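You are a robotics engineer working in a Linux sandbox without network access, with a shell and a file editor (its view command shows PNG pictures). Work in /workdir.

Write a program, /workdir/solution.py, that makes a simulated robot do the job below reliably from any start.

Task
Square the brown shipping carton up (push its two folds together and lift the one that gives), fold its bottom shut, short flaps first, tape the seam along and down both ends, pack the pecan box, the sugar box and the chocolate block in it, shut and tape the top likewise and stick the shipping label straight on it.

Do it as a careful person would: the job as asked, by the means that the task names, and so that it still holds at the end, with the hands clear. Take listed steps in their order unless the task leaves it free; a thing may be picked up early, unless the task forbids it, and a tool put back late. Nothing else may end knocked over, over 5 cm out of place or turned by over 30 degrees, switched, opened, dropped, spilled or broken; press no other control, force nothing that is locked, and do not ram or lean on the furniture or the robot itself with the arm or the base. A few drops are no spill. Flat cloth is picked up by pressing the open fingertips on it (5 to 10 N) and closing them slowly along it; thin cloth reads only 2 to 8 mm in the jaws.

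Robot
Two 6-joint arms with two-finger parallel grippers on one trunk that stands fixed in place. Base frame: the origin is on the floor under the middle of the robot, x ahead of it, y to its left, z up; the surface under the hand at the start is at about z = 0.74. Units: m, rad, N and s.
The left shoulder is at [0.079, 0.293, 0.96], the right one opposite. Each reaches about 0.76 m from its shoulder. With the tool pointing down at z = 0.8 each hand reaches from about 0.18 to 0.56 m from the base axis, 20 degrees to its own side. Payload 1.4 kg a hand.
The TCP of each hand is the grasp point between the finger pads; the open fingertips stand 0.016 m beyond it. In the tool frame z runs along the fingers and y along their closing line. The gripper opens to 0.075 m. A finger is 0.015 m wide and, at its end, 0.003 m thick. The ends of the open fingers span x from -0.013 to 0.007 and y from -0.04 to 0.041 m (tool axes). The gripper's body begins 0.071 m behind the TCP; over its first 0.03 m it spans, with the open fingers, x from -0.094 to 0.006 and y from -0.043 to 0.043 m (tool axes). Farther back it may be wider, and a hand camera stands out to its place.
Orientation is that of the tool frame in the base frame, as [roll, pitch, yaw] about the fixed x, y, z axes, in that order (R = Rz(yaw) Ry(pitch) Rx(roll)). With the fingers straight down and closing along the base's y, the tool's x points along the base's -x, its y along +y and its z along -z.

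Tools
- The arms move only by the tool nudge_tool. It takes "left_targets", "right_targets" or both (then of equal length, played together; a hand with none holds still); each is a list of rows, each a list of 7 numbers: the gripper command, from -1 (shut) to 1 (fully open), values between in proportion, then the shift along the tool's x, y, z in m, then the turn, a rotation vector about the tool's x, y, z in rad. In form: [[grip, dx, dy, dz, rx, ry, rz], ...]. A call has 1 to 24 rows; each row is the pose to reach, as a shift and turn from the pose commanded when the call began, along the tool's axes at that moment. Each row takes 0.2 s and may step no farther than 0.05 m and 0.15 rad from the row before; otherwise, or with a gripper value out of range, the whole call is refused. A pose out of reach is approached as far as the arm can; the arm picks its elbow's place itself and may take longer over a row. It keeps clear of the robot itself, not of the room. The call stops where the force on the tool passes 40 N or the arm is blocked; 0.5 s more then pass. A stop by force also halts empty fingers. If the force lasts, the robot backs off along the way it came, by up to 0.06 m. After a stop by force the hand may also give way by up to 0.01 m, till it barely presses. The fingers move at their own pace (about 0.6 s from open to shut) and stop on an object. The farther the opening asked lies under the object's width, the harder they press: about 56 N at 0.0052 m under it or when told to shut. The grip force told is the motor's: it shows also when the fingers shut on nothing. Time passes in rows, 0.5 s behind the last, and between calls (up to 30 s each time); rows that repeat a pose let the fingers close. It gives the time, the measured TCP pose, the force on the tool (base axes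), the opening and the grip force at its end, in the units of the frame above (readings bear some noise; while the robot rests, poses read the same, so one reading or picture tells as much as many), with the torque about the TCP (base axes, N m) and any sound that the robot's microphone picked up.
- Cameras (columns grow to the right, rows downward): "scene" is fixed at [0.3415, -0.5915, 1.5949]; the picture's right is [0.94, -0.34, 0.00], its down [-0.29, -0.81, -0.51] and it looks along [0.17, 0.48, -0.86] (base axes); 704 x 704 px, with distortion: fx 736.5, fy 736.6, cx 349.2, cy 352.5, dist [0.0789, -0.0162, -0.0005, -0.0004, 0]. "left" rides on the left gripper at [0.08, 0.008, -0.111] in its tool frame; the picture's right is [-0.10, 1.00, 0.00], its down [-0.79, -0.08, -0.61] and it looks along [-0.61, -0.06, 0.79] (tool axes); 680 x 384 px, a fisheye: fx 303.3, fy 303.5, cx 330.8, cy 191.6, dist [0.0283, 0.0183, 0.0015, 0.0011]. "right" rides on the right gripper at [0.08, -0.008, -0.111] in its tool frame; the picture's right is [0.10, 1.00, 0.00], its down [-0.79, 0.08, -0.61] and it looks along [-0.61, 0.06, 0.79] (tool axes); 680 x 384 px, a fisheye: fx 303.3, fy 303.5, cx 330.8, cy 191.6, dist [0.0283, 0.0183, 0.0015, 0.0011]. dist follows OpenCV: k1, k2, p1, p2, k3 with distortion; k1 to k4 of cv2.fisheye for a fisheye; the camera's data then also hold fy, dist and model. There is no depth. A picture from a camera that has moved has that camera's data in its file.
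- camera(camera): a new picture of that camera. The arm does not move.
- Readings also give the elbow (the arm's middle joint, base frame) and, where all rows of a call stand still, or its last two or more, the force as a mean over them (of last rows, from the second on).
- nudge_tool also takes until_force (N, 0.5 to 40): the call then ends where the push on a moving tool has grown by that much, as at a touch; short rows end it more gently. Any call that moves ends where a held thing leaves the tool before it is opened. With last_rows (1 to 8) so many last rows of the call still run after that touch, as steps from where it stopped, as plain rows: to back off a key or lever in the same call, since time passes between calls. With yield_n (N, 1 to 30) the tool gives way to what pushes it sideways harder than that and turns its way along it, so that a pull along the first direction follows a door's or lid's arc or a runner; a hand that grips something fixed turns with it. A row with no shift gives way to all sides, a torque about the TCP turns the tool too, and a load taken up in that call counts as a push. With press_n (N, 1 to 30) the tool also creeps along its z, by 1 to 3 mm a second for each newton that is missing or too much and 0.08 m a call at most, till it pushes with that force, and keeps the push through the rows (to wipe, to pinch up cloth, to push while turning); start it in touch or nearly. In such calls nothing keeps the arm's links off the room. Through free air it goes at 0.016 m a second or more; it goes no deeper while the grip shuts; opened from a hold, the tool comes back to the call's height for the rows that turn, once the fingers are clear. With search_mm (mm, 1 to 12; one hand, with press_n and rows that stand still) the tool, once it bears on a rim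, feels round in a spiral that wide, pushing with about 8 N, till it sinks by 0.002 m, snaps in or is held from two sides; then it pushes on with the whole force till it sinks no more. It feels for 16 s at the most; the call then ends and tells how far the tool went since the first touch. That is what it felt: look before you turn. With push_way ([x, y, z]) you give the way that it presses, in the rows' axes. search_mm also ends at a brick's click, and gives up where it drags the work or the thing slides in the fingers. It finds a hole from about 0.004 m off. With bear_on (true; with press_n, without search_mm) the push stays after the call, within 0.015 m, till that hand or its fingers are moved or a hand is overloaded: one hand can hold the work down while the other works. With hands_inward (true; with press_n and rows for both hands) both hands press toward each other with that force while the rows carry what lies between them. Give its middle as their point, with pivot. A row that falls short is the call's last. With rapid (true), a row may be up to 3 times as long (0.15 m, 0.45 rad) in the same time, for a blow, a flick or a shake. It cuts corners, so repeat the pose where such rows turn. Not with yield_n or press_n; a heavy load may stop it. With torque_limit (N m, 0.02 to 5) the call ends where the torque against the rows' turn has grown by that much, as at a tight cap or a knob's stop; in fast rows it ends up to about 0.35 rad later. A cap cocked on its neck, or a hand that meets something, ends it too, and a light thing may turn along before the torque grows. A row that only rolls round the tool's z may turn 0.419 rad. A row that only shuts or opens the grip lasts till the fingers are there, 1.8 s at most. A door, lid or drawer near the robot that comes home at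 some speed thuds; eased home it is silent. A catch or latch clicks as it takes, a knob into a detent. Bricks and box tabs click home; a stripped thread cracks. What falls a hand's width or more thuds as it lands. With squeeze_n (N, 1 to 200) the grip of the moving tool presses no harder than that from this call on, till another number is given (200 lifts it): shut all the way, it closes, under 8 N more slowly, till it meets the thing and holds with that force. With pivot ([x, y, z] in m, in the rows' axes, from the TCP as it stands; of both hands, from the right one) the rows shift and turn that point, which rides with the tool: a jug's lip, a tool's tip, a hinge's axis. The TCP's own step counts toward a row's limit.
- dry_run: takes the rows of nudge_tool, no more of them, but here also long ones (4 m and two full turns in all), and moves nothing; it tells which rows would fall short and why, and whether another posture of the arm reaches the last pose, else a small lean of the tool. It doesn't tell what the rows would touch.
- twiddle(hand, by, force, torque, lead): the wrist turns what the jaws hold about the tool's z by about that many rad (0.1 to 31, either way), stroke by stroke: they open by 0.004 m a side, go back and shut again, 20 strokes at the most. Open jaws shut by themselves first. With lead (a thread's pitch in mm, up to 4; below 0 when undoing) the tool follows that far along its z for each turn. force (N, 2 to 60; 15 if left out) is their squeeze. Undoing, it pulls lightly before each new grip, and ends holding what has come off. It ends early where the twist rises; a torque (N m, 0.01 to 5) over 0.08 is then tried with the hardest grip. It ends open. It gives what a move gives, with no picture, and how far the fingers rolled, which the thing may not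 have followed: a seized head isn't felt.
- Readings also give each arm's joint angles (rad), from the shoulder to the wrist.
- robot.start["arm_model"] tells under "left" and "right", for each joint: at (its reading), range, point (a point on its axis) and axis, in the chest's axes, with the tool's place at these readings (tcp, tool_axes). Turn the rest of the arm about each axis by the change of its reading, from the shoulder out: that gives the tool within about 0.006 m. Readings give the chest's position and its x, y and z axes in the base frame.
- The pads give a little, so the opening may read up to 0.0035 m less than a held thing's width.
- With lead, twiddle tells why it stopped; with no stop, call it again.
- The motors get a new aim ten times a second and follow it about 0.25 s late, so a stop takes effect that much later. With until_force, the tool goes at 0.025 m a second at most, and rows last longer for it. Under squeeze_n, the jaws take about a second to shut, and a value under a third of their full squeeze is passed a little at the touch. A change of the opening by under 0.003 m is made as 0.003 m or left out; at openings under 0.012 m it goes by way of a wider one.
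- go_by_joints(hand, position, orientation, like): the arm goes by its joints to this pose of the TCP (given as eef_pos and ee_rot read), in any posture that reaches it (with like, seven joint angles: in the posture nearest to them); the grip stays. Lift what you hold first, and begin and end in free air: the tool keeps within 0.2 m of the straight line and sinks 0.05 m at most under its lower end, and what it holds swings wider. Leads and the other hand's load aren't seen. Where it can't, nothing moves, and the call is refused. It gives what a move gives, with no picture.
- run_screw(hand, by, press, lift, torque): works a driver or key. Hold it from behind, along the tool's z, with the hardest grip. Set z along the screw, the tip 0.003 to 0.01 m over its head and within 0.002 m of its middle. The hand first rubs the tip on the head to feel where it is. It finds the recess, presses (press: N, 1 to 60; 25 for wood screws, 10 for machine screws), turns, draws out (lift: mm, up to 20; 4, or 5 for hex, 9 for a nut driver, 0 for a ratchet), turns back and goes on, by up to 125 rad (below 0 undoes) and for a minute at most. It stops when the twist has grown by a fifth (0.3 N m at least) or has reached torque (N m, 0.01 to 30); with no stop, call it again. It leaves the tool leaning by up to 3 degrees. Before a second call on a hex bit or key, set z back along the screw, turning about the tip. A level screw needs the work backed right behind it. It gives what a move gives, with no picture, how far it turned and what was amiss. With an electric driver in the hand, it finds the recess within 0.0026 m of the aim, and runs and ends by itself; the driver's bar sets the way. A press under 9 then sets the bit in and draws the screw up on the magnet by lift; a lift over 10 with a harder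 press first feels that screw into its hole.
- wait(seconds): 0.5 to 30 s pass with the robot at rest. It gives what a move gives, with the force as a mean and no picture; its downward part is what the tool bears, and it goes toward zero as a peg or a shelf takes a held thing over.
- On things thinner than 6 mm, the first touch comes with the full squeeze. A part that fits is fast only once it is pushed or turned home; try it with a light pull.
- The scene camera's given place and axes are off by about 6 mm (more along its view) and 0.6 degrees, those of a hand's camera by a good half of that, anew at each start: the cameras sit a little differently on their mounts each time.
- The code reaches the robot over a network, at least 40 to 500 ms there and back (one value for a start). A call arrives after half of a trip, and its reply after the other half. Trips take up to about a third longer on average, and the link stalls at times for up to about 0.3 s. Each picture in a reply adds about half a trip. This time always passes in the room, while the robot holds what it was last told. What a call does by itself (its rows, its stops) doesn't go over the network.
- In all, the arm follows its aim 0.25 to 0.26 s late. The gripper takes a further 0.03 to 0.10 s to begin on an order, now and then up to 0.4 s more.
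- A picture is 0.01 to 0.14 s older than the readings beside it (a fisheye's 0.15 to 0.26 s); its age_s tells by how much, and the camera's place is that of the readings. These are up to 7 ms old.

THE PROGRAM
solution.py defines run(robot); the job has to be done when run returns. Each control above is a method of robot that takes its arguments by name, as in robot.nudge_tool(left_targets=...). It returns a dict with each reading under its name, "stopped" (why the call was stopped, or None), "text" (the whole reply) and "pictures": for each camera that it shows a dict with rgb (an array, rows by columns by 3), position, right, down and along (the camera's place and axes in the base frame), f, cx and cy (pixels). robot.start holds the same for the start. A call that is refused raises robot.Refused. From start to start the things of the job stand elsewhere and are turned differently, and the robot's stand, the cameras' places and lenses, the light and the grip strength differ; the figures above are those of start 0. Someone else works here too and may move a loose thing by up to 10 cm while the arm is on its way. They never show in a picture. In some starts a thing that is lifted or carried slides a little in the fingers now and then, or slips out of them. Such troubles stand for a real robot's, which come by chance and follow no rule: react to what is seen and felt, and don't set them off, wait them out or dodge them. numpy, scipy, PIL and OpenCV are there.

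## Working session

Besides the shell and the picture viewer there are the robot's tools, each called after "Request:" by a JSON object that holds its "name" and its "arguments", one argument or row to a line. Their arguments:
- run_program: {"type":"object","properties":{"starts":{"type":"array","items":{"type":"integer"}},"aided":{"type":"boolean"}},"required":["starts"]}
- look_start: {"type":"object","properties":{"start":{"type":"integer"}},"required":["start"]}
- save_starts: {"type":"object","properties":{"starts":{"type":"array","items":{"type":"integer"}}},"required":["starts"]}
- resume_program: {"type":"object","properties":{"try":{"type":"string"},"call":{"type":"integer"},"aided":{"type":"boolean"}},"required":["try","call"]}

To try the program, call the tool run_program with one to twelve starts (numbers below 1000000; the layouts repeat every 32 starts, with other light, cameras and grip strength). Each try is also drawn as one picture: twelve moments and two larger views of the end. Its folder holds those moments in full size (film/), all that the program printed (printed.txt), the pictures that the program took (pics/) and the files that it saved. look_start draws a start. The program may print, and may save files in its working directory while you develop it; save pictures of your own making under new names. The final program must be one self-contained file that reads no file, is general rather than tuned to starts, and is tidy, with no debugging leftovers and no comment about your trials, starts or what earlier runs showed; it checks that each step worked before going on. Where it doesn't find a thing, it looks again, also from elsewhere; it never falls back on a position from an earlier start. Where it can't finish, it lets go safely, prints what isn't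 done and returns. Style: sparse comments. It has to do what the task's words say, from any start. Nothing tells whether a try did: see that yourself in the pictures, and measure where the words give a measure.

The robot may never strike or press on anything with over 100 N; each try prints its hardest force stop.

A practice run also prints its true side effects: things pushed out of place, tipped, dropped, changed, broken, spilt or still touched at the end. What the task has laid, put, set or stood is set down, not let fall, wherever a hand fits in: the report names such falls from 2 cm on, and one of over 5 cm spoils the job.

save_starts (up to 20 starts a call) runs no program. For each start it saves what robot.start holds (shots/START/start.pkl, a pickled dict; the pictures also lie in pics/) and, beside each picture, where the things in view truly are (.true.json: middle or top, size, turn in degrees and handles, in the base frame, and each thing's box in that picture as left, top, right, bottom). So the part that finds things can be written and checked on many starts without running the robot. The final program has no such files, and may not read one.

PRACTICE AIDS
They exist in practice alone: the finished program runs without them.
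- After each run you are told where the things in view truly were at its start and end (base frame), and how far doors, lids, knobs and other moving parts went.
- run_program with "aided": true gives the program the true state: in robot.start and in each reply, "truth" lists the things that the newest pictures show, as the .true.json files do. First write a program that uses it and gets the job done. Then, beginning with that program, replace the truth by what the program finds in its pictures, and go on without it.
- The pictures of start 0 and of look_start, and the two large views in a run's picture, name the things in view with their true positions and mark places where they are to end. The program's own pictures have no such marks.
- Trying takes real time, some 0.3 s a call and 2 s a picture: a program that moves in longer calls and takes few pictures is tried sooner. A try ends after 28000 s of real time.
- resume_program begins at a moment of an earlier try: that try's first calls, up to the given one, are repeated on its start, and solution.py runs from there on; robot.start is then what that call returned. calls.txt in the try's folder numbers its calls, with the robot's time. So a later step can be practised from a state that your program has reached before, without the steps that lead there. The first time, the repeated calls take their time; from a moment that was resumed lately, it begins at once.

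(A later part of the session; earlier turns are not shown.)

```bash
cd /workdir; grep "^CK\|saw k\|flaps\|: " runs/097_start12/printed.txt | head -52 | cut -c1-150 | grep -v "^CK 4h"
```

```text
CK 0 call 0 time 0 real 0
CK 1 call 39 time 51 real 160
#65 saw k (429 -1 11) sk-88 [-2 -1  1  0] 0.91 3.6 | c(434 -5 747) y10 th2 
#87 saw k (437 -47 6) sk3 [1 0 0 0] 0.88 3.9 | c(443 -52 824) y5 th92 
CK 2 call 87 time 158 real 353
#92 saw k (438 -46 6) sk3 [ 1  1 -1 -1] 0.85 3.2 | c(443 -52 824) y5 th92 
#104 saw k (417 -39 10) sk-2 [ 1  1  1 -2] 0.92 3.2 | c(424 -41 876) y9 th86 bb-4
CK 3 call 104 time 182 real 399
#110 saw k (420 -37 10) sk-3 [ 0  1  2 -3] 0.92 2.5 | c(424 -41 876) y9 th86 bb-4
#118 saw k (419 -41 10) sk-1 [50 52 -1 -3] 0.88 3.7 | c(426 -43 876) y10 th87 bb-4 lb54 rb51
#118 flaps [47. 45.]
#123 saw k (422 -40 10) sk-3 [46 51 -1 -2] 0.88 2.6 | c(426 -43 876) y10 th87 bb-4 lb54 rb51
#134 saw k (420 -40 10) sk-1 [90 90 -2 -3] 0.88 3.7 | c(426 -44 876) y10 th87 bb-4 lb91 rb88
#134 flaps [90. 90.]
CK 4 call 134 time 242 real 506
#139 saw k (422 -36 10) sk-1 [90 90 -2 -3] 0.93 3.0 | c(426 -44 876) y10 th87 bb-4 lb91 rb88
#151 saw k (450 2 63) sk0 [90 90 -2 -2] 0.88 3.3 | c(455 -4 876) y63 th87 bb-4 lb91 rb88
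CK 4swivelled call 151 time 260 real 544
#156 saw k (449 2 63) sk0 [90 90 -1 -4] 0.82 3.3 | c(455 -4 876) y63 th87 bb-4 lb91 rb88
#180 saw k (423 -92 31) sk-1 [90 90 64 55] 0.20 3.1 | c(414 -81 876) y77 th88 bb-5 fb28 ft11 lb91 rb88
#185 saw k (410 -77 78) sk-1 [90 90 29 55] 0.77 3.4 | c(414 -81 876) y77 th88 bb-5 fb28 ft11 lb91 rb88
shut and tape the bottom: a long flap is not folded
#197 saw k (408 -78 80) sk-2 [90 90 29 55] 0.56 2.9 | c(414 -81 876) y77 th88 bb-5 fb28 ft11 lb91 rb88
#197 saw k (408 -77 80) sk-2 [90 90 29 55] 0.56 3.0 | c(414 -81 876) y77 th88 bb-5 fb28 ft11 lb91 rb88
#209 saw k (447 -4 64) sk0 [90 90 29 58] 0.85 3.1 | c(451 -11 876) y63 th87 bb-4 fb28 ft11 lb91 rb88
CK 4swivelled call 209 time 345 real 711
#214 saw k (446 -4 64) sk0 [90 90 29 58] 0.79 2.8 | c(451 -11 876) y63 th87 bb-4 fb28 ft11 lb91 rb88
#244 saw k (444 -6 64) sk0 [90 90 54 56] 0.88 3.2 | c(450 -13 876) y63 th88 bb53 fb53 ft12 lb91 rb89
#280 saw k (440 -6 64) sk0 [90 90 53 53] 0.94 2.0 | c(450 -13 876) y63 th88 bb53 fb53 lb91 rb89
#334 saw k (441 3 66) sk0 [90 90 89 92] 0.91 3.1 | c(447 -5 876) y66 th88 bb90 fb90 ft11 lb91 rb90
CK 5 call 334 time 526 real 1171
#340 saw k (440 1 67) sk0 [90 90 90 90] 0.77 2.0 | c(447 -5 876) y66 th88 bb90 fb90 ft11 lb91 rb90
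#348 saw k (463 3 76) sk1 [-1  1  7  0] 0.77 3.0 | c(469 -4 854) y75 th88 bb90 fb90 ft11 lb90
#353 saw k (460 1 75) sk1 [ 1  1 13  2] 0.77 2.8 | c(469 -4 854) y75 th88 bb90 fb90 ft11 lb90 rb90
#365 saw k (402 -39 9) sk1 [ 0  1 11  0] 0.82 3.2 | c(408 -42 797) y8 th88 bb90 fb90 ft11 lb90 rb90
CK 6 call 365 time 580 real 1256
#381 saw k (403 -38 9) sk2 [ 1  0 11 -5] 0.68 2.6 | c(408 -42 797) y8 th88 bb90 fb90 ft11 lb90
#381 saw k (403 -38 9) sk2 [ 1  0 11 -5] 0.68 2.6 | c(408 -42 797) y8 th88 bb90 fb90 ft11 lb90
#392 saw k (407 -39 9) sk2 [ 0  1 11  1] 0.87 2.9 | c(413 -42 797) y9 th88 bb90 fb90 ft11 lb90 rb90
CK 7 call 392 time 618 real 1328
#407 saw k (408 -40 9) sk2 [ 0  1 12 -1] 0.78 2.2 | c(413 -42 797) y9 th88 bb90 fb90 ft11 lb90 rb90
#419 saw k (388 -38 10) sk2 [0 1 9 0] 0.86 2.6 | c(393 -40 797) y9 th88 fb90 ft8 lb90 rb90
CK 8 call 419 time 649 real 1399
#434 saw k (388 -36 9) sk2 [ 1  1  8 -1] 0.79 2.2 | c(393 -40 797) y9 th88 bb90 fb90 ft8 lb90
#445 saw k (383 -40 7) sk2 [0 1 9 0] 0.91 2.8 | c(388 -42 797) y6 th88 bb90 fb90 ft8 lb90 rb90
CK 9 call 445 time 681 real 1477
#450 saw k (383 -39 7) sk3 [ 1  0  9 -1] 0.90 2.5 | c(388 -42 797) y6 th88 fb90 ft8 lb90 rb90
#461 saw k (391 -46 8) sk2 [0 1 8 0] 0.86 2.7 | c(395 -48 797) y8 th88 fb90 ft7 lb90 rb90
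#468 saw k (392 -45 8) sk1 [0 1 7 1] 0.83 2.3 | c(395 -48 797) y8 th88 ft7 lb90 rb90
#476 saw k (376 -46 6) sk1 [50 54  7  0] 0.76 3.5 | c(382 -48 797) y6 th88 ft7 lb90
#476 flaps [0. 1.]
```

```bash
cd /workdir; awk '/^CK 4swivelled/{c++} c>=1' runs/097_start16/printed.txt | grep -v "^#[0-9]* off\|saw tape\|     l(\|stroke\|shoved" | head -44 | cut -c1-170; echo; awk '/^CK 10 /{c++} c>=1' runs/097_start8/printed.txt | grep -v "^#[0-9]* off\|saw tape\|     l(\|shoved" | head -50 | cut -c1-170
```

```text
CK 4swivelled call 151 time 258 real 509
#156 saw k (447 7 63) sk0 [90 90  0  0] 0.84 2.9 | c(447 -8 876) y61 th87 lb91 rb91
SLIP #168 3.9s l(397 262 977) time: 285.9
left_eef_pos: [0.4041, 0.2517, 0.977]
left_ee_rot: [-2.414, 0.225, -2.923]
left_contact_force: [-0.4, -0.1, -0.3]
left_torque: [0.02, 0.01, 0.0]
left_width: 0.0
left_gripper_force: 40.7
left_joint angles: [-0.185, 0.202, 0.0, 1.763, 0.923, 0.85, 0.04]
left_elbow: [0.1321, 0.3129, 1.219]

stopped in row 11 (left hand): the held thing left the tool; the commanded pose is now the measured one
#168 handling:1037 fold_long:1439 travel:834 go:778 move:2182 move:774
#180 saw k (334 -18 85) sk0 [90 90 62 -5] 0.68 2.6 | c(333 -27 876) y85 th87 bb-22 fb-27 ft-3 lb92 rb91
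shut and tape the bottom: a long flap is not folded
#180 work:2115 seal:1802 fold_long:1444
STOP l(325 222 1087) f[ 0 -1  0] r(320 -214 1092) f[-1  1 -1] time: 305.0 left_eef_pos: [0.3288, 0.2196, 1.107] left_ee_rot: [3.054, 0.525, 1.996] left_contact_force: [0.
#192 saw k (335 -16 86) sk-1 [90 90 62 -6] 0.57 2.5 | c(333 -27 876) y85 th87 bb-22 fb-27 lb92 rb91
#192 saw k (344 -43 122) sk0 [90 90 64 -4] 0.17 2.3 | c(333 -27 876) y85 th87 bb-22 fb-27 lb92 rb91
no flap came between the fingers
#194 handling:1037 swivel:1329 lug:1308
#206 saw k (368 -45 86) sk-1 [ 90  90  62 -18] 0.67 3.5 | c(369 -55 876) y85 th87 bb-23 fb-27 ft-3 lb92 rb91
#206 saw k (368 -45 86) sk-1 [ 90  90  62 -18] 0.67 3.5 | c(369 -55 876) y85 th87 bb-23 fb-27 ft-3 lb92 rb91
#211 saw k (369 -44 87) sk-2 [ 90  90  62 -21] 0.65 2.8 | c(369 -55 876) y85 th87 bb-23 fb-27 ft-3 lb92 rb91
#211 saw k (369 -44 87) sk-2 [ 90  90  62 -21] 0.66 2.8 | c(369 -55 876) y85 th87 bb-23 fb-27 ft-3 lb92 rb91
no flap came between the fingers
#213 handling:1037 swivel:1329 lug:1308
#225 saw k (369 -44 86) sk-1 [ 90  90  62 -22] 0.76 3.5 | c(369 -54 876) y85 th87 bb-23 fb-27 ft-3 lb92 rb91
#225 saw k (369 -44 86) sk-1 [ 90  90  62 -22] 0.76 3.5 | c(369 -54 876) y85 th87 bb-23 fb-27 ft-3 lb92 rb91
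#230 saw k (369 -43 86) sk-2 [ 90  90  62 -22] 0.70 2.7 | c(369 -54 876) y85 th87 bb-23 fb-27 ft-3 lb92 rb91
#230 saw k (388 -61 111) sk-2 [ 90  90  63 -22] 0.21 2.5 | c(369 -54 876) y85 th87 bb-23 fb-27 ft-3 lb92 rb91
no flap came between the fingers
#232 handling:1037 swivel:1329 lug:1308
STOP l(349 37 1021) f[-1  0  0] r(262 -231 1073) f[-1  1  0] time: 356.0 left_eef_pos: [0.3344, 0.0201, 1.0453] left_ee_rot: [-3.11, 0.768, 3.037] left_contact_force: [-0
#244 saw k (369 -37 84) sk-1 [ 90  90  60 -22] 0.79 3.6 | c(368 -48 876) y83 th87 bb-23 fb-27 ft-3 lb92 rb91
#244 saw k (369 -37 84) sk-1 [ 90  90  60 -22] 0.79 3.6 | c(368 -48 876) y83 th87 bb-23 fb-27 ft-3 lb92 rb91
#249 saw k (369 -36 85) sk-2 [ 90  90  60 -22] 0.76 3.2 | c(368 -48 876) y83 th87 bb-23 fb-27 ft-3 lb92 rb91
no flap came between the fingers
#251 handling:1037 swivel:1329 lug:1308
STOP l(351 47 1020) f[0 0 0] r(265 -224 1080) f[ 0  0 -1] time: 374.6 left_eef_pos: [0.3368, 0.0303, 1.045] left_ee_rot: [-3.119, 0.772, 3.004] left_contact_force: [0.4, 
#263 saw k (367 -32 82) sk-1 [ 90  90  60 -23] 0.72 3.7 | c(367 -41 876) y81 th87 bb-23 fb-27 ft-3 lb92 rb91
#263 saw k (367 -32 82) sk-1 [ 90  90  60 -23] 0.72 3.7 | c(367 -41 876) y81 th87 bb-23 fb-27 ft-3 lb92 rb91
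CK 4swivelled call 263 time 379 real 778

CK 10 call 435 time 779 real 1621
#440 saw k (402 -29 7) sk3 [90 90  1 -1] 0.92 3.0 | c(402 -33 797) y6 th87 fb90 lb90 lt90 rb90 rt81
#444 lugged c(447 -9 797) y62 th87 fb90 lb90 lt90 rt81 
#452 saw k (445 -6 63) sk3 [90 90  2  0] 0.91 2.9 | c(447 -9 797) y62 th87 fb90 lb90 lt90 rt81
CK 10swivelled call 452 time 800 real 1668
#457 saw k (443 -5 62) sk3 [90 90  3 -1] 0.84 3.0 | c(447 -9 797) y62 th87 lt90 rt81
#481 saw k (422 -79 87) sk2 [90 90 52 67] 0.73 2.8 | c(423 -82 797) y87 th87 bb90 ft13 lt90 rt82
CK 10held call 481 time 861 real 1796
#492 gripped tape gun 0.0218 c(423 -82 797) y87 th87 bb90 ft13 lt90 rt82 pec(415 -33 770) y175 t0
#496 in hand [-0.002  0.001  0.     1.261] 0.949 0.236
#501 saw k (413 -76 87) sk3 [90 90 51 67] 0.32 1.1 | c(417 -78 797) y87 th87 bb90 ft17 lb90 lt90 rt82
#501 saw k (553 46 86) sk2 [90 90 52 66] 0.22 1.1 | c(417 -78 797) y87 th87 bb90 ft17 lb90 lt90 rt82
#503 spanned c(417 -78 797) y87 th87 bb90 ft14 lb90 lt90 rt132 
#504 stroke [-0.15  0.02 85.    0.    0.  ] e (1 1 -4) F [ 0.3  0.3 -1. ] 
#505 sighted [-0.018 -0.006  0.005] [-0.017] 0.623 0.0
#506 stroke [-0.146 -0.046 85.     0.     0.   ] e (1 1 0) F [ 0.8  0.  -1.4] 
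#507 stroke [-0.14  -0.046 85.     0.     0.   ] e (0 -1 -2) F [ 0.5  0.1 -1.2] 
#508 stroke [-0.126 -0.046 85.     2.     0.3  ] e (2 18 0) F [-0.2  0.9 -0. ] 
#509 stroke [-0.126 -0.046 85.     6.     0.3  ] e (4 75 -1) F [ 0.3  1.8 -0.2] 
#510 roller true (13 -125 -44) b96 s-2 est (4 -50 -47) c(348 -74 797) y85 th87 bb90 ft14 lb90 lt91 rt81
#511 stroke [-0.126 -0.03  85.     6.     0.7  ] e (5 75 1) F [ 0.4  1.7 -0.8] 
#512 stroke [-0.146 -0.03  85.     0.     0.   ] e (-3 -1 7) F [ 0.2  0.  -1. ] 
#513 stroke [-0.146 -0.046 85.     0.     0.   ] e (-1 0 3) F [ 0.9 -0.  -2. ] 
#514 stroke [-0.14  -0.046 85.     0.     0.   ] e (-2 -1 3) F [ 1.1 -0.1 -2.3] 
#515 stroke [-0.126 -0.046 85.     2.     0.3  ] e (0 37 -9) F [ 0.4  0.1 -0.5] 
#516 stroke [-0.126 -0.046 85.     9.     0.3  ] e (3 88 0) F [ 1.1  4.4 -1.8] 
#517 roller true (14 -124 -43) b96 s-2 est (3 -38 -46) c(339 -73 797) y84 th87 bb90 ft14 lb90 lt91 rt81
#518 stroke [-0.126 -0.03  85.     9.     0.7  ] e (2 88 -5) F [-0.5  3.9  1.1] 
#519 stroke [-0.146 -0.03  85.     0.     0.   ] e (-5 1 9) F [ 0.1 -0.  -0.6] 
#520 stroke [-0.146 -0.046 85.     0.     0.   ] e (-3 0 2) F [ 0.5 -0.1 -0.8] 
#521 stroke [-0.14  -0.046 85.     0.     0.   ] e (-3 -1 2) F [-0.2  0.2  0.8] 
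#522 stroke [-0.126 -0.046 85.     2.     0.3  ] e (2 35 -7) F [ 0.8  0.1 -1.1] 
#523 stroke [-0.126 -0.046 85.    12.     0.3  ] e (7 100 0) F [ 2.1  7.4 -3.7] 
#524 roller true (18 -124 -44) b97 s-2 est (7 -26 -46) c(331 -73 797) y84 th87 bb90 ft14 lb90 lt91 rt81
#525 stroke [-0.126 -0.03  85.    12.     0.7  ] e (4 102 -5) F [ 1.1  6.9 -2.2] 
#526 stroke [-0.146 -0.03  85.     0.     0.   ] e (-5 0 9) F [ 0.1 -0.1 -0.6] 
#527 stroke [-0.15  0.02 85.    0.    0.  ] e (-3 -1 2) F [ 0.2  0.2 -0.6] 
the tape does not take
#533 handling:1037 seal:1806 tape:1762 start_strip:1708
#545 saw k (301 -63 91) sk0 [90 90 90 90] 0.20 2.6 | c(302 -60 793) y80 th87 tilt18 bb90 fb90 ft14 lb90 lt88 rb90 rt81
#545 saw k (302 -59 82) sk4 [90 90 55 45] 0.15 3.1 | c(302 -60 793) y80 th87 tilt18 bb90 fb90 ft14 lb90 lt88 rb90 rt81
#550 saw k (301 -61 88) sk2 [90 90 86 89] 0.30 2.5 | c(301 -60 793) y80 th87 tilt18 bb90 fb90 ft14 lb90 lt88 rt81
#550 saw k (300 -61 88) sk3 [90 90 48 60] 0.29 2.3 | c(301 -60 793) y80 th87 tilt18 bb90 fb90 ft14 lb90 lt88 rt81
#555 saw k (296 -63 95) sk2 [90 90 94 77] 0.24 3.0 | c(301 -60 793) y80 th87 tilt18 bb90 fb90 ft15 lb90 lt88 rb90 rt81
#555 saw k (302 -58 90) sk3 [90 90 60 42] 0.20 3.1 | c(301 -60 793) y80 th87 tilt18 bb90 fb90 ft15 lb90 lt88 rb90 rt81
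shut and tape the top: the carton is not as expected
#555 work:2115 seal:1805 __exit__:162 handling:1045 see_carton:1019
CK 10held call 562 time 988 real 2066
#573 gripped tape gun 0.0218 c(301 -61 792) y80 th87 tilt18 fb90 ft15 lt88 rb90 rt81 pec(302 -12 763) y168 t19
#577 in hand [-0.003  0.001  0.     1.286] 0.933 0.24
```

```bash
cd /workdir; awk '/^CK 8 /{c++} c>=1' runs/096_start19/printed.txt | grep "saw k\|poked\|tucked" | head -7 | cut -c1-150; echo; for f in runs/09[367]*/printed.txt; do echo -n "$(echo $f | cut -c6-16 | tr -d /p) "; for s in 3 9; do awk -v s="^CK $s " '$0~s{c++} c==1' $f | grep "saw k" | head -1 | sed 's/.*sk/sk/; s/c(.*) y[-0-9]* //; s/[lr]b9[0-9]//g; s/[fb]b90//g' | tr -d '\n'; echo -n "   ||  "; done; echo; done
```

```text
#416 saw k (400 -30 12) sk2 [ 1  7  2 -1] 0.86 1.7 | c(415 -27 797) y13 th87 bb90 fb90 lb90
#429 saw k (399 -29 12) sk2 [ 1  8  1 -1] 0.87 2.3 | c(414 -24 797) y12 th87 fb90 lb90 rb90
#437 saw k (400 -29 12) sk2 [0 7 0 1] 0.82 1.8 | c(414 -24 797) y12 th87 bb90 lb90
#439 poked l(356 68 842) F[  3  -9 -14] f[-2 10 15] r(391 -103 846) F[ 0  2 -5] f[ 0 -1  4]
#445 saw k (403 -50 11) sk3 [50 50  1  2] 0.83 2.3 | c(419 -44 797) y12 th87 lb90 lt55 rt5
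#451 saw k (405 -48 11) sk3 [51 50  0  5] 0.72 1.9 | c(419 -44 797) y12 th87 lb90 lt55 rb90 rt5
#456 tucked 115 125 l(394 48 840) F[  2  -4 -14] f[-3  4 17] r(419 -132 817) F[-1 -1 -1] f[0 1 2]

093_start0 sk-5 [ 3  2  2 -2] 0.92 2.1 | th84 bb-4   ||  sk2 [3 2 1 2] 0.86 1.9 | th87      ||  
093_start1 sk-7 [ 3  1  2 -4] 0.89 2.0 | th82 bb-4   ||  sk2 [ 1 -1  1  1] 0.82 1.9 | th87      ||  
093_start10    ||     ||  
093_start11    ||     ||  
093_start19    ||     ||  
093_start2 sk-5 [2 1 3 2] 0.87 3.3 | th85    ||  sk2 [-1  1  4  0] 0.91 2.6 | th87      ||  
093_start22 sk1 [4 4 2 1] 0.94 2.2 | th90    ||  sk2 [2 3 1 3] 0.85 1.9 | th87     ||  
093_start3 sk-10 [ 2  1  0 -5] 0.89 2.1 | th80 bb-4   ||  sk2 [-1  0  3  1] 0.84 1.9 | th87    ||  
093_start8 sk-13 [ 1  1  2 -3] 0.90 2.1 | th76 bb-4   ||     ||  
093_start9 sk-3 [ 1  3  2 -3] 0.91 2.9 | th87 bb-4   ||  sk2 [4 5 1 1] 0.85 2.0 | th87    ||  
096_start10 sk-4 [-1  1  1 -2] 0.78 2.2 | th86 bb-3   ||  sk2 [1 3 2 4] 0.80 1.9 | th87     ||  
096_start11 sk-2 [-1  0  1 -4] 0.87 2.1 | th88 bb-3   ||  sk2 [1 2 0 0] 0.86 2.0 | th87    ||  
096_start12 sk-3 [ 1  1  2 -3] 0.91 2.5 | th86 bb-4   ||  sk2 [1 2 1 1] 0.89 2.4 | th87    ||  
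096_start13 sk-4 [ 1  1  3 -1] 0.81 2.2 | th85 bb-3   ||     ||  
096_start14 sk-13 [2 2 2 1] 0.92 2.1 | th77    ||     ||  
096_start15 sk-1 [ 2  3  2 -3] 0.87 2.9 | th88 bb-3   ||  sk2 [3 3 0 1] 0.80 2.4 | th87     ||  
096_start16 sk-4 [1 0 1 0] 0.88 2.0 | th86    ||     ||  
096_start17 sk-4 [ 2  0  2 -4] 0.87 2.5 | th85 bb-3   ||     ||  
096_start19 sk-1 [ 0  2  3 -9] 0.84 2.3 | th89 bb-4   ||  sk2 [0 7 0 1] 0.82 1.8 | th87     ||  
096_start8 sk-1 [1 1 1 0] 0.89 2.0 | th88    ||     ||  
097_start10 sk-3 [-1  1  2 -2] 0.79 2.2 | th86 bb-3   ||  sk3 [0 1 4 2] 0.80 1.9 | th87     ||  
097_start11 sk-1 [-2  1  0 -4] 0.87 2.2 | th88    ||  sk2 [0 1 2 1] 0.85 2.0 | th87     ||  
097_start12 sk-3 [ 0  1  2 -3] 0.92 2.5 | th86 bb-4   ||  sk3 [ 1  0  9 -1] 0.90 2.5 | th88  ft8     ||  
097_start13 sk-4 [ 1  0  3 -4] 0.84 2.2 | th86 bb-4   ||     ||  
097_start14 sk-5 [ 1  2  2 -3] 0.94 2.4 | th85 bb-4   ||  sk2 [0 2 2 2] 0.80 2.0 | th87      ||  
097_start16 sk-3 [0 1 2 0] 0.82 2.0 | th87    ||     ||  
097_start17 sk-2 [ 1  0  2 -4] 0.87 2.5 | th87 bb-3   ||     ||  
097_start18 sk-4 [-1  2  1  0] 0.79 2.3 | th86    ||  sk2 [-2  2  2  1] 0.78 2.1 | th87    ||  
097_start19 sk0 [ 0  2  3 -9] 0.86 2.3 | th89 bb-4   ||  sk2 [1 7 1 1] 0.81 1.8 | th87     ||  
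097_start8 sk-2 [1 0 1 1] 0.88 2.1 | th87    ||  sk2 [1 0 0 0] 0.91 2.1 | th87     ||  
```

```bash
cd /workdir; for n in 14 18; do echo == $n; awk '/^CK 1 /{c++} /^CK 2 /{c++} c==1' runs/097_start$n/printed.txt | grep -v "^#[0-9]* off\|saw tape\|     l(" | head -48 | cut -c1-200; done
```

```text
== 14
CK 1 call 39 time 61 real 168
#44 saw flat ca (360 25 19) e(-1 -2 0) 0.91 3.0
#44 flat [ 0.36   0.025 19.477] -> [0.4  0.06 0.  ] 0.008
#51 saw flat ca (357 27 19) e(-3 1 0) 0.87 2.5
#59 saw flat ca (398 68 -4) e(-3 0 1) 0.94 2.9
#59 flat [ 0.398  0.068 -4.034] -> [0.4  0.06 0.  ] 0.008
#59 at folds [ 0.369  0.084 -4.034] -0.001
#65 saw k (397 70 -4) sk-87 [ 0 -1  0  0] 0.87 2.5 | c(401 68 747) y-4 th2 
STOP l(382 275 740) f[-1  0  1] r(366 -78 769) f[0 0 0] : 1, the hardest at 40 N stopped in row 4 (left hand): the force on the tool passed its limit at 40 N (the readings are from after the stop); th
stopped in row 4 (left hand): the force on the tool passed its limit at 40 N (the readings are from after the stop); the commanded pose is now the measured one
#70 handling:1037 square:1288 part_walls:1252 push_folds:1239 both:1185 move:2182 move:775
#82 saw k (405 122 -4) sk-16 [1 0 0 0] 0.33 2.9 | c(405 69 747) y-4 th2 
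#82 saw k (403 114 -4) sk-22 [1 0 1 0] 0.35 2.9 | c(405 69 747) y-4 th2 
#82 saw k (410 73 -1) sk-64 [ 0  0 -2  1] 0.23 2.7 | c(405 69 747) y-4 th2 
#82 saw k (401 67 -4) sk-87 [ 0 -2  0  1] 0.94 3.3 | c(405 69 747) y-4 th2 
square the carton up: the carton is not square
#82 work:2115 square:1300
#94 saw flat ca (402 68 -4) e(-2 1 0) 0.98 2.8
#94 flat [ 0.402  0.068 -3.87 ] -> [0.4  0.06 0.  ] 0.008
#94 at folds [ 0.373  0.084 -3.87 ] -0.004
#100 saw k (401 70 -4) sk-87 [ 0 -1  0  1] 0.86 2.4 | c(405 69 747) y-4 th2 
STOP l(380 267 739) f[0 0 1] r(372 -68 779) f[1 0 0] : 2, the hardest at 40 N stopped in row 5 (left hand): the force on the tool passed its limit at 40 N (the readings are from after the stop); the c
stopped in row 5 (left hand): the force on the tool passed its limit at 40 N (the readings are from after the stop); the commanded pose is now the measured one
#105 handling:1037 square:1288 part_walls:1252 push_folds:1239 both:1185 move:2182 move:775
solution.py:2191: RuntimeWarning: invalid value encountered in arccos
  tilt = deg(np.arccos(np.abs(K[2]).max()))
#117 saw k (405 150 -1) sk1 [1 0 0 0] 0.32 2.4 | c(407 71 747) y0 th2 
#117 saw k (404 115 -1) sk-24 [1 0 1 0] 0.34 2.8 | c(407 71 747) y0 th2 
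#117 saw k (411 76 2) sk-63 [ 0  0 -3  1] 0.22 2.7 | c(407 71 747) y0 th2 
#117 saw k (405 70 -1) sk-87 [ 0 -1 -2  1] 0.97 3.1 | c(407 71 747) y0 th2 
square the carton up: the carton is not square
#117 work:2115 square:1300
#129 saw flat ca (405 70 -1) e(-2 -1 0) 0.95 2.4
#129 flat [ 0.405  0.07  -0.639] -> [0.4  0.06 0.  ] 0.008
#129 at folds [ 0.375  0.085 -0.639] 0.008
#135 saw k (405 73 0) sk-87 [ 0 -1  0  1] 0.87 2.6 | c(407 71 747) y0 th2 
STOP l(374 282 740) f[ 0  0 -1] r(371 -149 740) f[ 0  0 -1] : 3, the hardest at 40 N stopped in row 12 (right hand): the force on the tool passed its limit at 40 N (the readings are from after the sto
stopped in row 12 (right hand): the force on the tool passed its limit at 40 N (the readings are from after the stop); the commanded pose is now the measured one
#138 handling:1037 square:1288 part_walls:1251 both:1185 move:2182 move:775
#150 saw k (405 150 -1) sk1 [1 0 0 0] 0.32 2.4 | c(407 71 747) y0 th2 
#150 saw k (404 114 -1) sk-24 [1 0 1 0] 0.31 3.0 | c(407 71 747) y0 th2 
#150 saw k (405 69 -1) sk-87 [ 0 -2  0  2] 0.99 3.1 | c(407 71 747) y0 th2 
#150 saw k (404 70 0) sk-88 [ 0 -2  0  1] 0.99 3.0 | c(407 71 747) y0 th2 
square the carton up: the carton is not square
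#150 work:2115 square:1300
#162 saw flat ca (405 71 -1) e(-2 0 0) 0.96 2.4
#162 flat [ 0.405  0.071 -0.625] -> [0.4  0.06 0.  ] 0.008
#162 at folds [ 0.375  0.085 -0.625] 0.007
== 18
CK 1 call 39 time 55 real 146
#44 saw flat ca (495 36 9) e(-4 1 0) 0.91 3.2
#44 flat [0.495 0.036 9.144] -> [0.42 0.02 0.  ] 0.012
#51 saw flat ca (495 37 9) e(-4 2 0) 0.82 2.4
#59 saw flat ca (495 26 1) e(62 6 -1) 0.23 2.9
#59 saw flat ca (429 22 2) e(-4 2 0) 0.94 3.5
#59 flat [0.429 0.022 2.119] -> [0.42 0.02 0.  ] 0.012
#59 at folds [0.399 0.035 2.119] 0.01
#65 saw k (432 21 3) sk-87 [-3  0  3  0] 0.88 2.7 | c(433 21 747) y2 th2 
STOP l(388 233 740) f[0 0 0] r(410 -179 743) f[-1  0  1] : 1, the hardest at 40 N stopped in row 3 (right hand): the force on the tool passed its limit at 40 N (the readings are from after the stop); 
stopped in row 3 (right hand): the force on the tool passed its limit at 40 N (the readings are from after the stop); the commanded pose is now the measured one
#69 handling:1037 square:1288 part_walls:1251 both:1185 move:2182 move:775
solution.py:2191: RuntimeWarning: invalid value encountered in arccos
  tilt = deg(np.arccos(np.abs(K[2]).max()))
#81 saw k (430 48 1) sk-1 [0 0 0 0] 0.16 3.3 | c(434 37 747) y0 th2 
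#81 saw k (429 69 0) sk-36 [0 0 1 0] 0.41 3.4 | c(434 37 747) y0 th2 
#81 saw k (434 43 2) sk-63 [ 0  0 -2  3] 0.44 2.9 | c(434 37 747) y0 th2 
#81 saw k (430 37 1) sk-86 [-1  1  1 -1] 0.95 3.8 | c(434 37 747) y0 th2 
square the carton up: the carton is not square
#81 work:2115 square:1300
#93 saw flat ca (430 40 1) e(-4 4 0) 0.90 3.1
#93 flat [0.43  0.04  0.659] -> [0.42 0.02 0.  ] 0.012
#99 saw flat ca (430 38 0) e(-4 2 0) 0.83 2.7
#107 saw flat ca (420 21 -1) e(-5 3 0) 0.91 3.1
#107 flat [ 0.42   0.021 -0.562] -> [0.42 0.02 0.  ] 0.012
#107 at folds [ 0.42   0.035 -0.562] 0.012
#113 saw k (422 19 0) sk-87 [-2  0  2  0] 0.91 2.8 | c(424 18 747) y0 th2 
#118 push (7, 17) spare 4 lag [49, 62] l(419 230 739) F[  1 -14  -9] f[-2 13  8] r(421 -153 759) F[ 0 14  0] f[  1 -14  -1]
#119 push (33, 18) spare -2 lag [51, 45] l(419 230 739) F[  1 -14  -9] f[-2 13 11] r(430 -116 843) F[ 0 14 -7] f[  0 -11   6]
#122 seated l(420 235 737) F[ 1 -2 -9] f[-2  1  9] r(416 -146 766) F[ 1  2 -1] f[ 0 -3  0]
#123 push (45, 14) spare -13 lag [35, 50] l(419 231 738) F[  1 -10  -9] f[-1 10 10] r(423 -82 863) F[  2  10 -10] f[ -1 -11  11]
#124 push (75, 10) spare -82 lag [13, 10] l(427 101 768) F[ 0 -2  3] f[-1  2  0] r(415 -94 872) F[0 1 1] f[ 0 -2  1]
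#125 push (95, 8.5) spare -58 lag [14, 12] l(429 51 765) F[ 0 -2  2] f[1 2 0] r(415 -115 879) F[ 1  1 -1] f[ 0 -1  1]
#129 over 113 l(406 189 816) F[ 1 -1  0] f[ 0  0 -1] r(405 -56 818) F[ 0  0 -2] f[ 0 -1  3]
#135 saw k (430 -12 -5) sk2 [ 1  1  0 -1] 0.87 4.0 | c(434 -15 824) y-5 th92 
```

```bash
cd /workdir; for f in runs/097_start{10,11,14,18,19} runs/096_start15 runs/093_start{0,1,3,22,9}; do awk -v f=$f '/^CK/{ck=$2} /saw k/{ for(i=1;i<=NF;i++) if($i=="|"){ s=$(i-2); if (s<0.66 && ck!="1") print substr(f,6), ck, $0 } }' $f/printed.txt | cut -c1-140; done; sed -n 1,135p src/h_pack.py | grep -n "approach\|see_carton\|handling"; grep -n "approach\|see_carton\|handling" src/i_label.py
```

```text
097_start10 6 #329 saw k (420 -34 -3) sk6 [2 1 3 1] 0.47 2.4 | c(412 -51 797) y6 th87 bb90 fb90 lb90 rb90
097_start10 8 #386 saw k (417 -47 -26) sk3 [ 1  1  4 -1] 0.30 2.4 | c(405 -53 797) y4 th87 bb90 fb90 lb90 rb90
097_start14 5 #382 saw k (435 -10 67) sk1 [90 90 90 90] 0.54 1.9 | c(434 -8 876) y67 th87 bb90 fb90 lb90 rb91
097_start14 5 #382 saw k (449 6 47) sk1 [90 90 90 90] 0.26 1.4 | c(434 -8 876) y67 th87 bb90 fb90 lb90 rb91
097_start14 8 #505 saw k (419 -32 23) sk0 [1 5 1 3] 0.48 2.6 | c(407 -38 797) y8 th87 bb90 fb90 lb90 rb90
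097_start18 5 #324 saw k (476 -3 32) sk0 [90 90 89 91] 0.20 1.5 | c(443 -1 876) y64 th87 bb90 fb90 lb90 rb90
097_start19 2 #104 saw k (445 -13 47) sk0 [ 0  0 -1  0] 0.31 2.8 | c(422 -30 876) y12 th89 bb-4
097_start19 2 #104 saw k (450 -27 28) sk-2 [ 3  0 -1  1] 0.15 3.3 | c(422 -30 876) y12 th89 bb-4
097_start19 5 #289 saw k (446 11 77) sk-1 [90 90 90 90] 0.50 2.5 | c(481 9 854) y77 th87 tilt2 bb90 fb90 lb90
093_start1 10swivelled #473 saw k (454 15 68) sk1 [90 90  6  1] 0.60 3.7 | c(462 16 797) y69 th89 fb90 lt81 rt81
093_start1 10swivelled #473 saw k (454 15 68) sk1 [90 90  6  1] 0.60 3.7 | c(462 16 797) y69 th89 fb90 lt81 rt81
093_start1 10swivelled #489 saw k (455 18 69) sk0 [90 90 55 56] 0.60 3.0 | c(465 21 797) y70 th90 ft6 lt81 rt81
093_start1 10swivelled #489 saw k (455 18 70) sk1 [90 90 53  1] 0.64 3.0 | c(465 21 797) y70 th90 ft6 lt81 rt81
093_start1 10swivelled #501 saw k (456 18 70) sk1 [90 90 10  1] 0.60 3.5 | c(465 21 797) y70 th90 ft6 lt81 rt81
093_start1 10swivelled #501 saw k (456 19 70) sk1 [90 90 10  1] 0.61 3.5 | c(465 21 797) y70 th90 ft6 lt81 rt81
093_start1 10swivelled #516 saw k (457 21 71) sk0 [90 90 58 -1] 0.59 3.4 | c(466 24 797) y71 th90 bt53 ft53 lt88 rt88
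093_start1 10swivelled #516 saw k (457 21 71) sk0 [90 90 -3 -1] 0.53 3.4 | c(466 24 797) y71 th90 bt53 ft53 lt88 rt88
093_start1 10held #535 saw k (456 22 71) sk0 [90 90 58 53] 0.55 1.9 | c(466 24 797) y71 th90 bt53 ft53 lb90 lt88 rt88
093_start1 10held #535 saw k (456 22 71) sk0 [90 90 58 53] 0.57 2.0 | c(466 24 797) y71 th90 bt53 ft53 lb90 lt88 rt88
093_start3 6 #320 saw k (409 -41 -13) sk1 [ 1  1  3 -3] 0.23 2.4 | c(404 -38 797) y9 th87 bb90 fb90 lb90 rb90
093_start3 8 #383 saw k (401 -46 -12) sk1 [ 0  2  4 -2] 0.30 2.2 | c(394 -42 797) y7 th87 bb90 fb90 lb90 rb90
093_start22 5 #320 saw k (459 -49 76) sk0 [1 1 2 0] 0.65 3.0 | c(467 -48 854) y76 th87 tilt2 bb90 fb90 lb90
093_start22 5 #320 saw k (459 -49 76) sk0 [ 1  1  2 -1] 0.61 3.2 | c(467 -48 854) y76 th87 tilt2 bb90 fb90 lb90
093_start22 5 #335 saw k (434 -72 62) sk0 [ 0  2 -1  0] 0.42 2.9 | c(416 -51 797) y62 th87 fb90 lb90 rb90
116:                    self.approach((h, stow(self.carton, name, 0.21, 2)))
130:                self.see_carton(self.carton)
134:        self.see_carton(self.carton)
```

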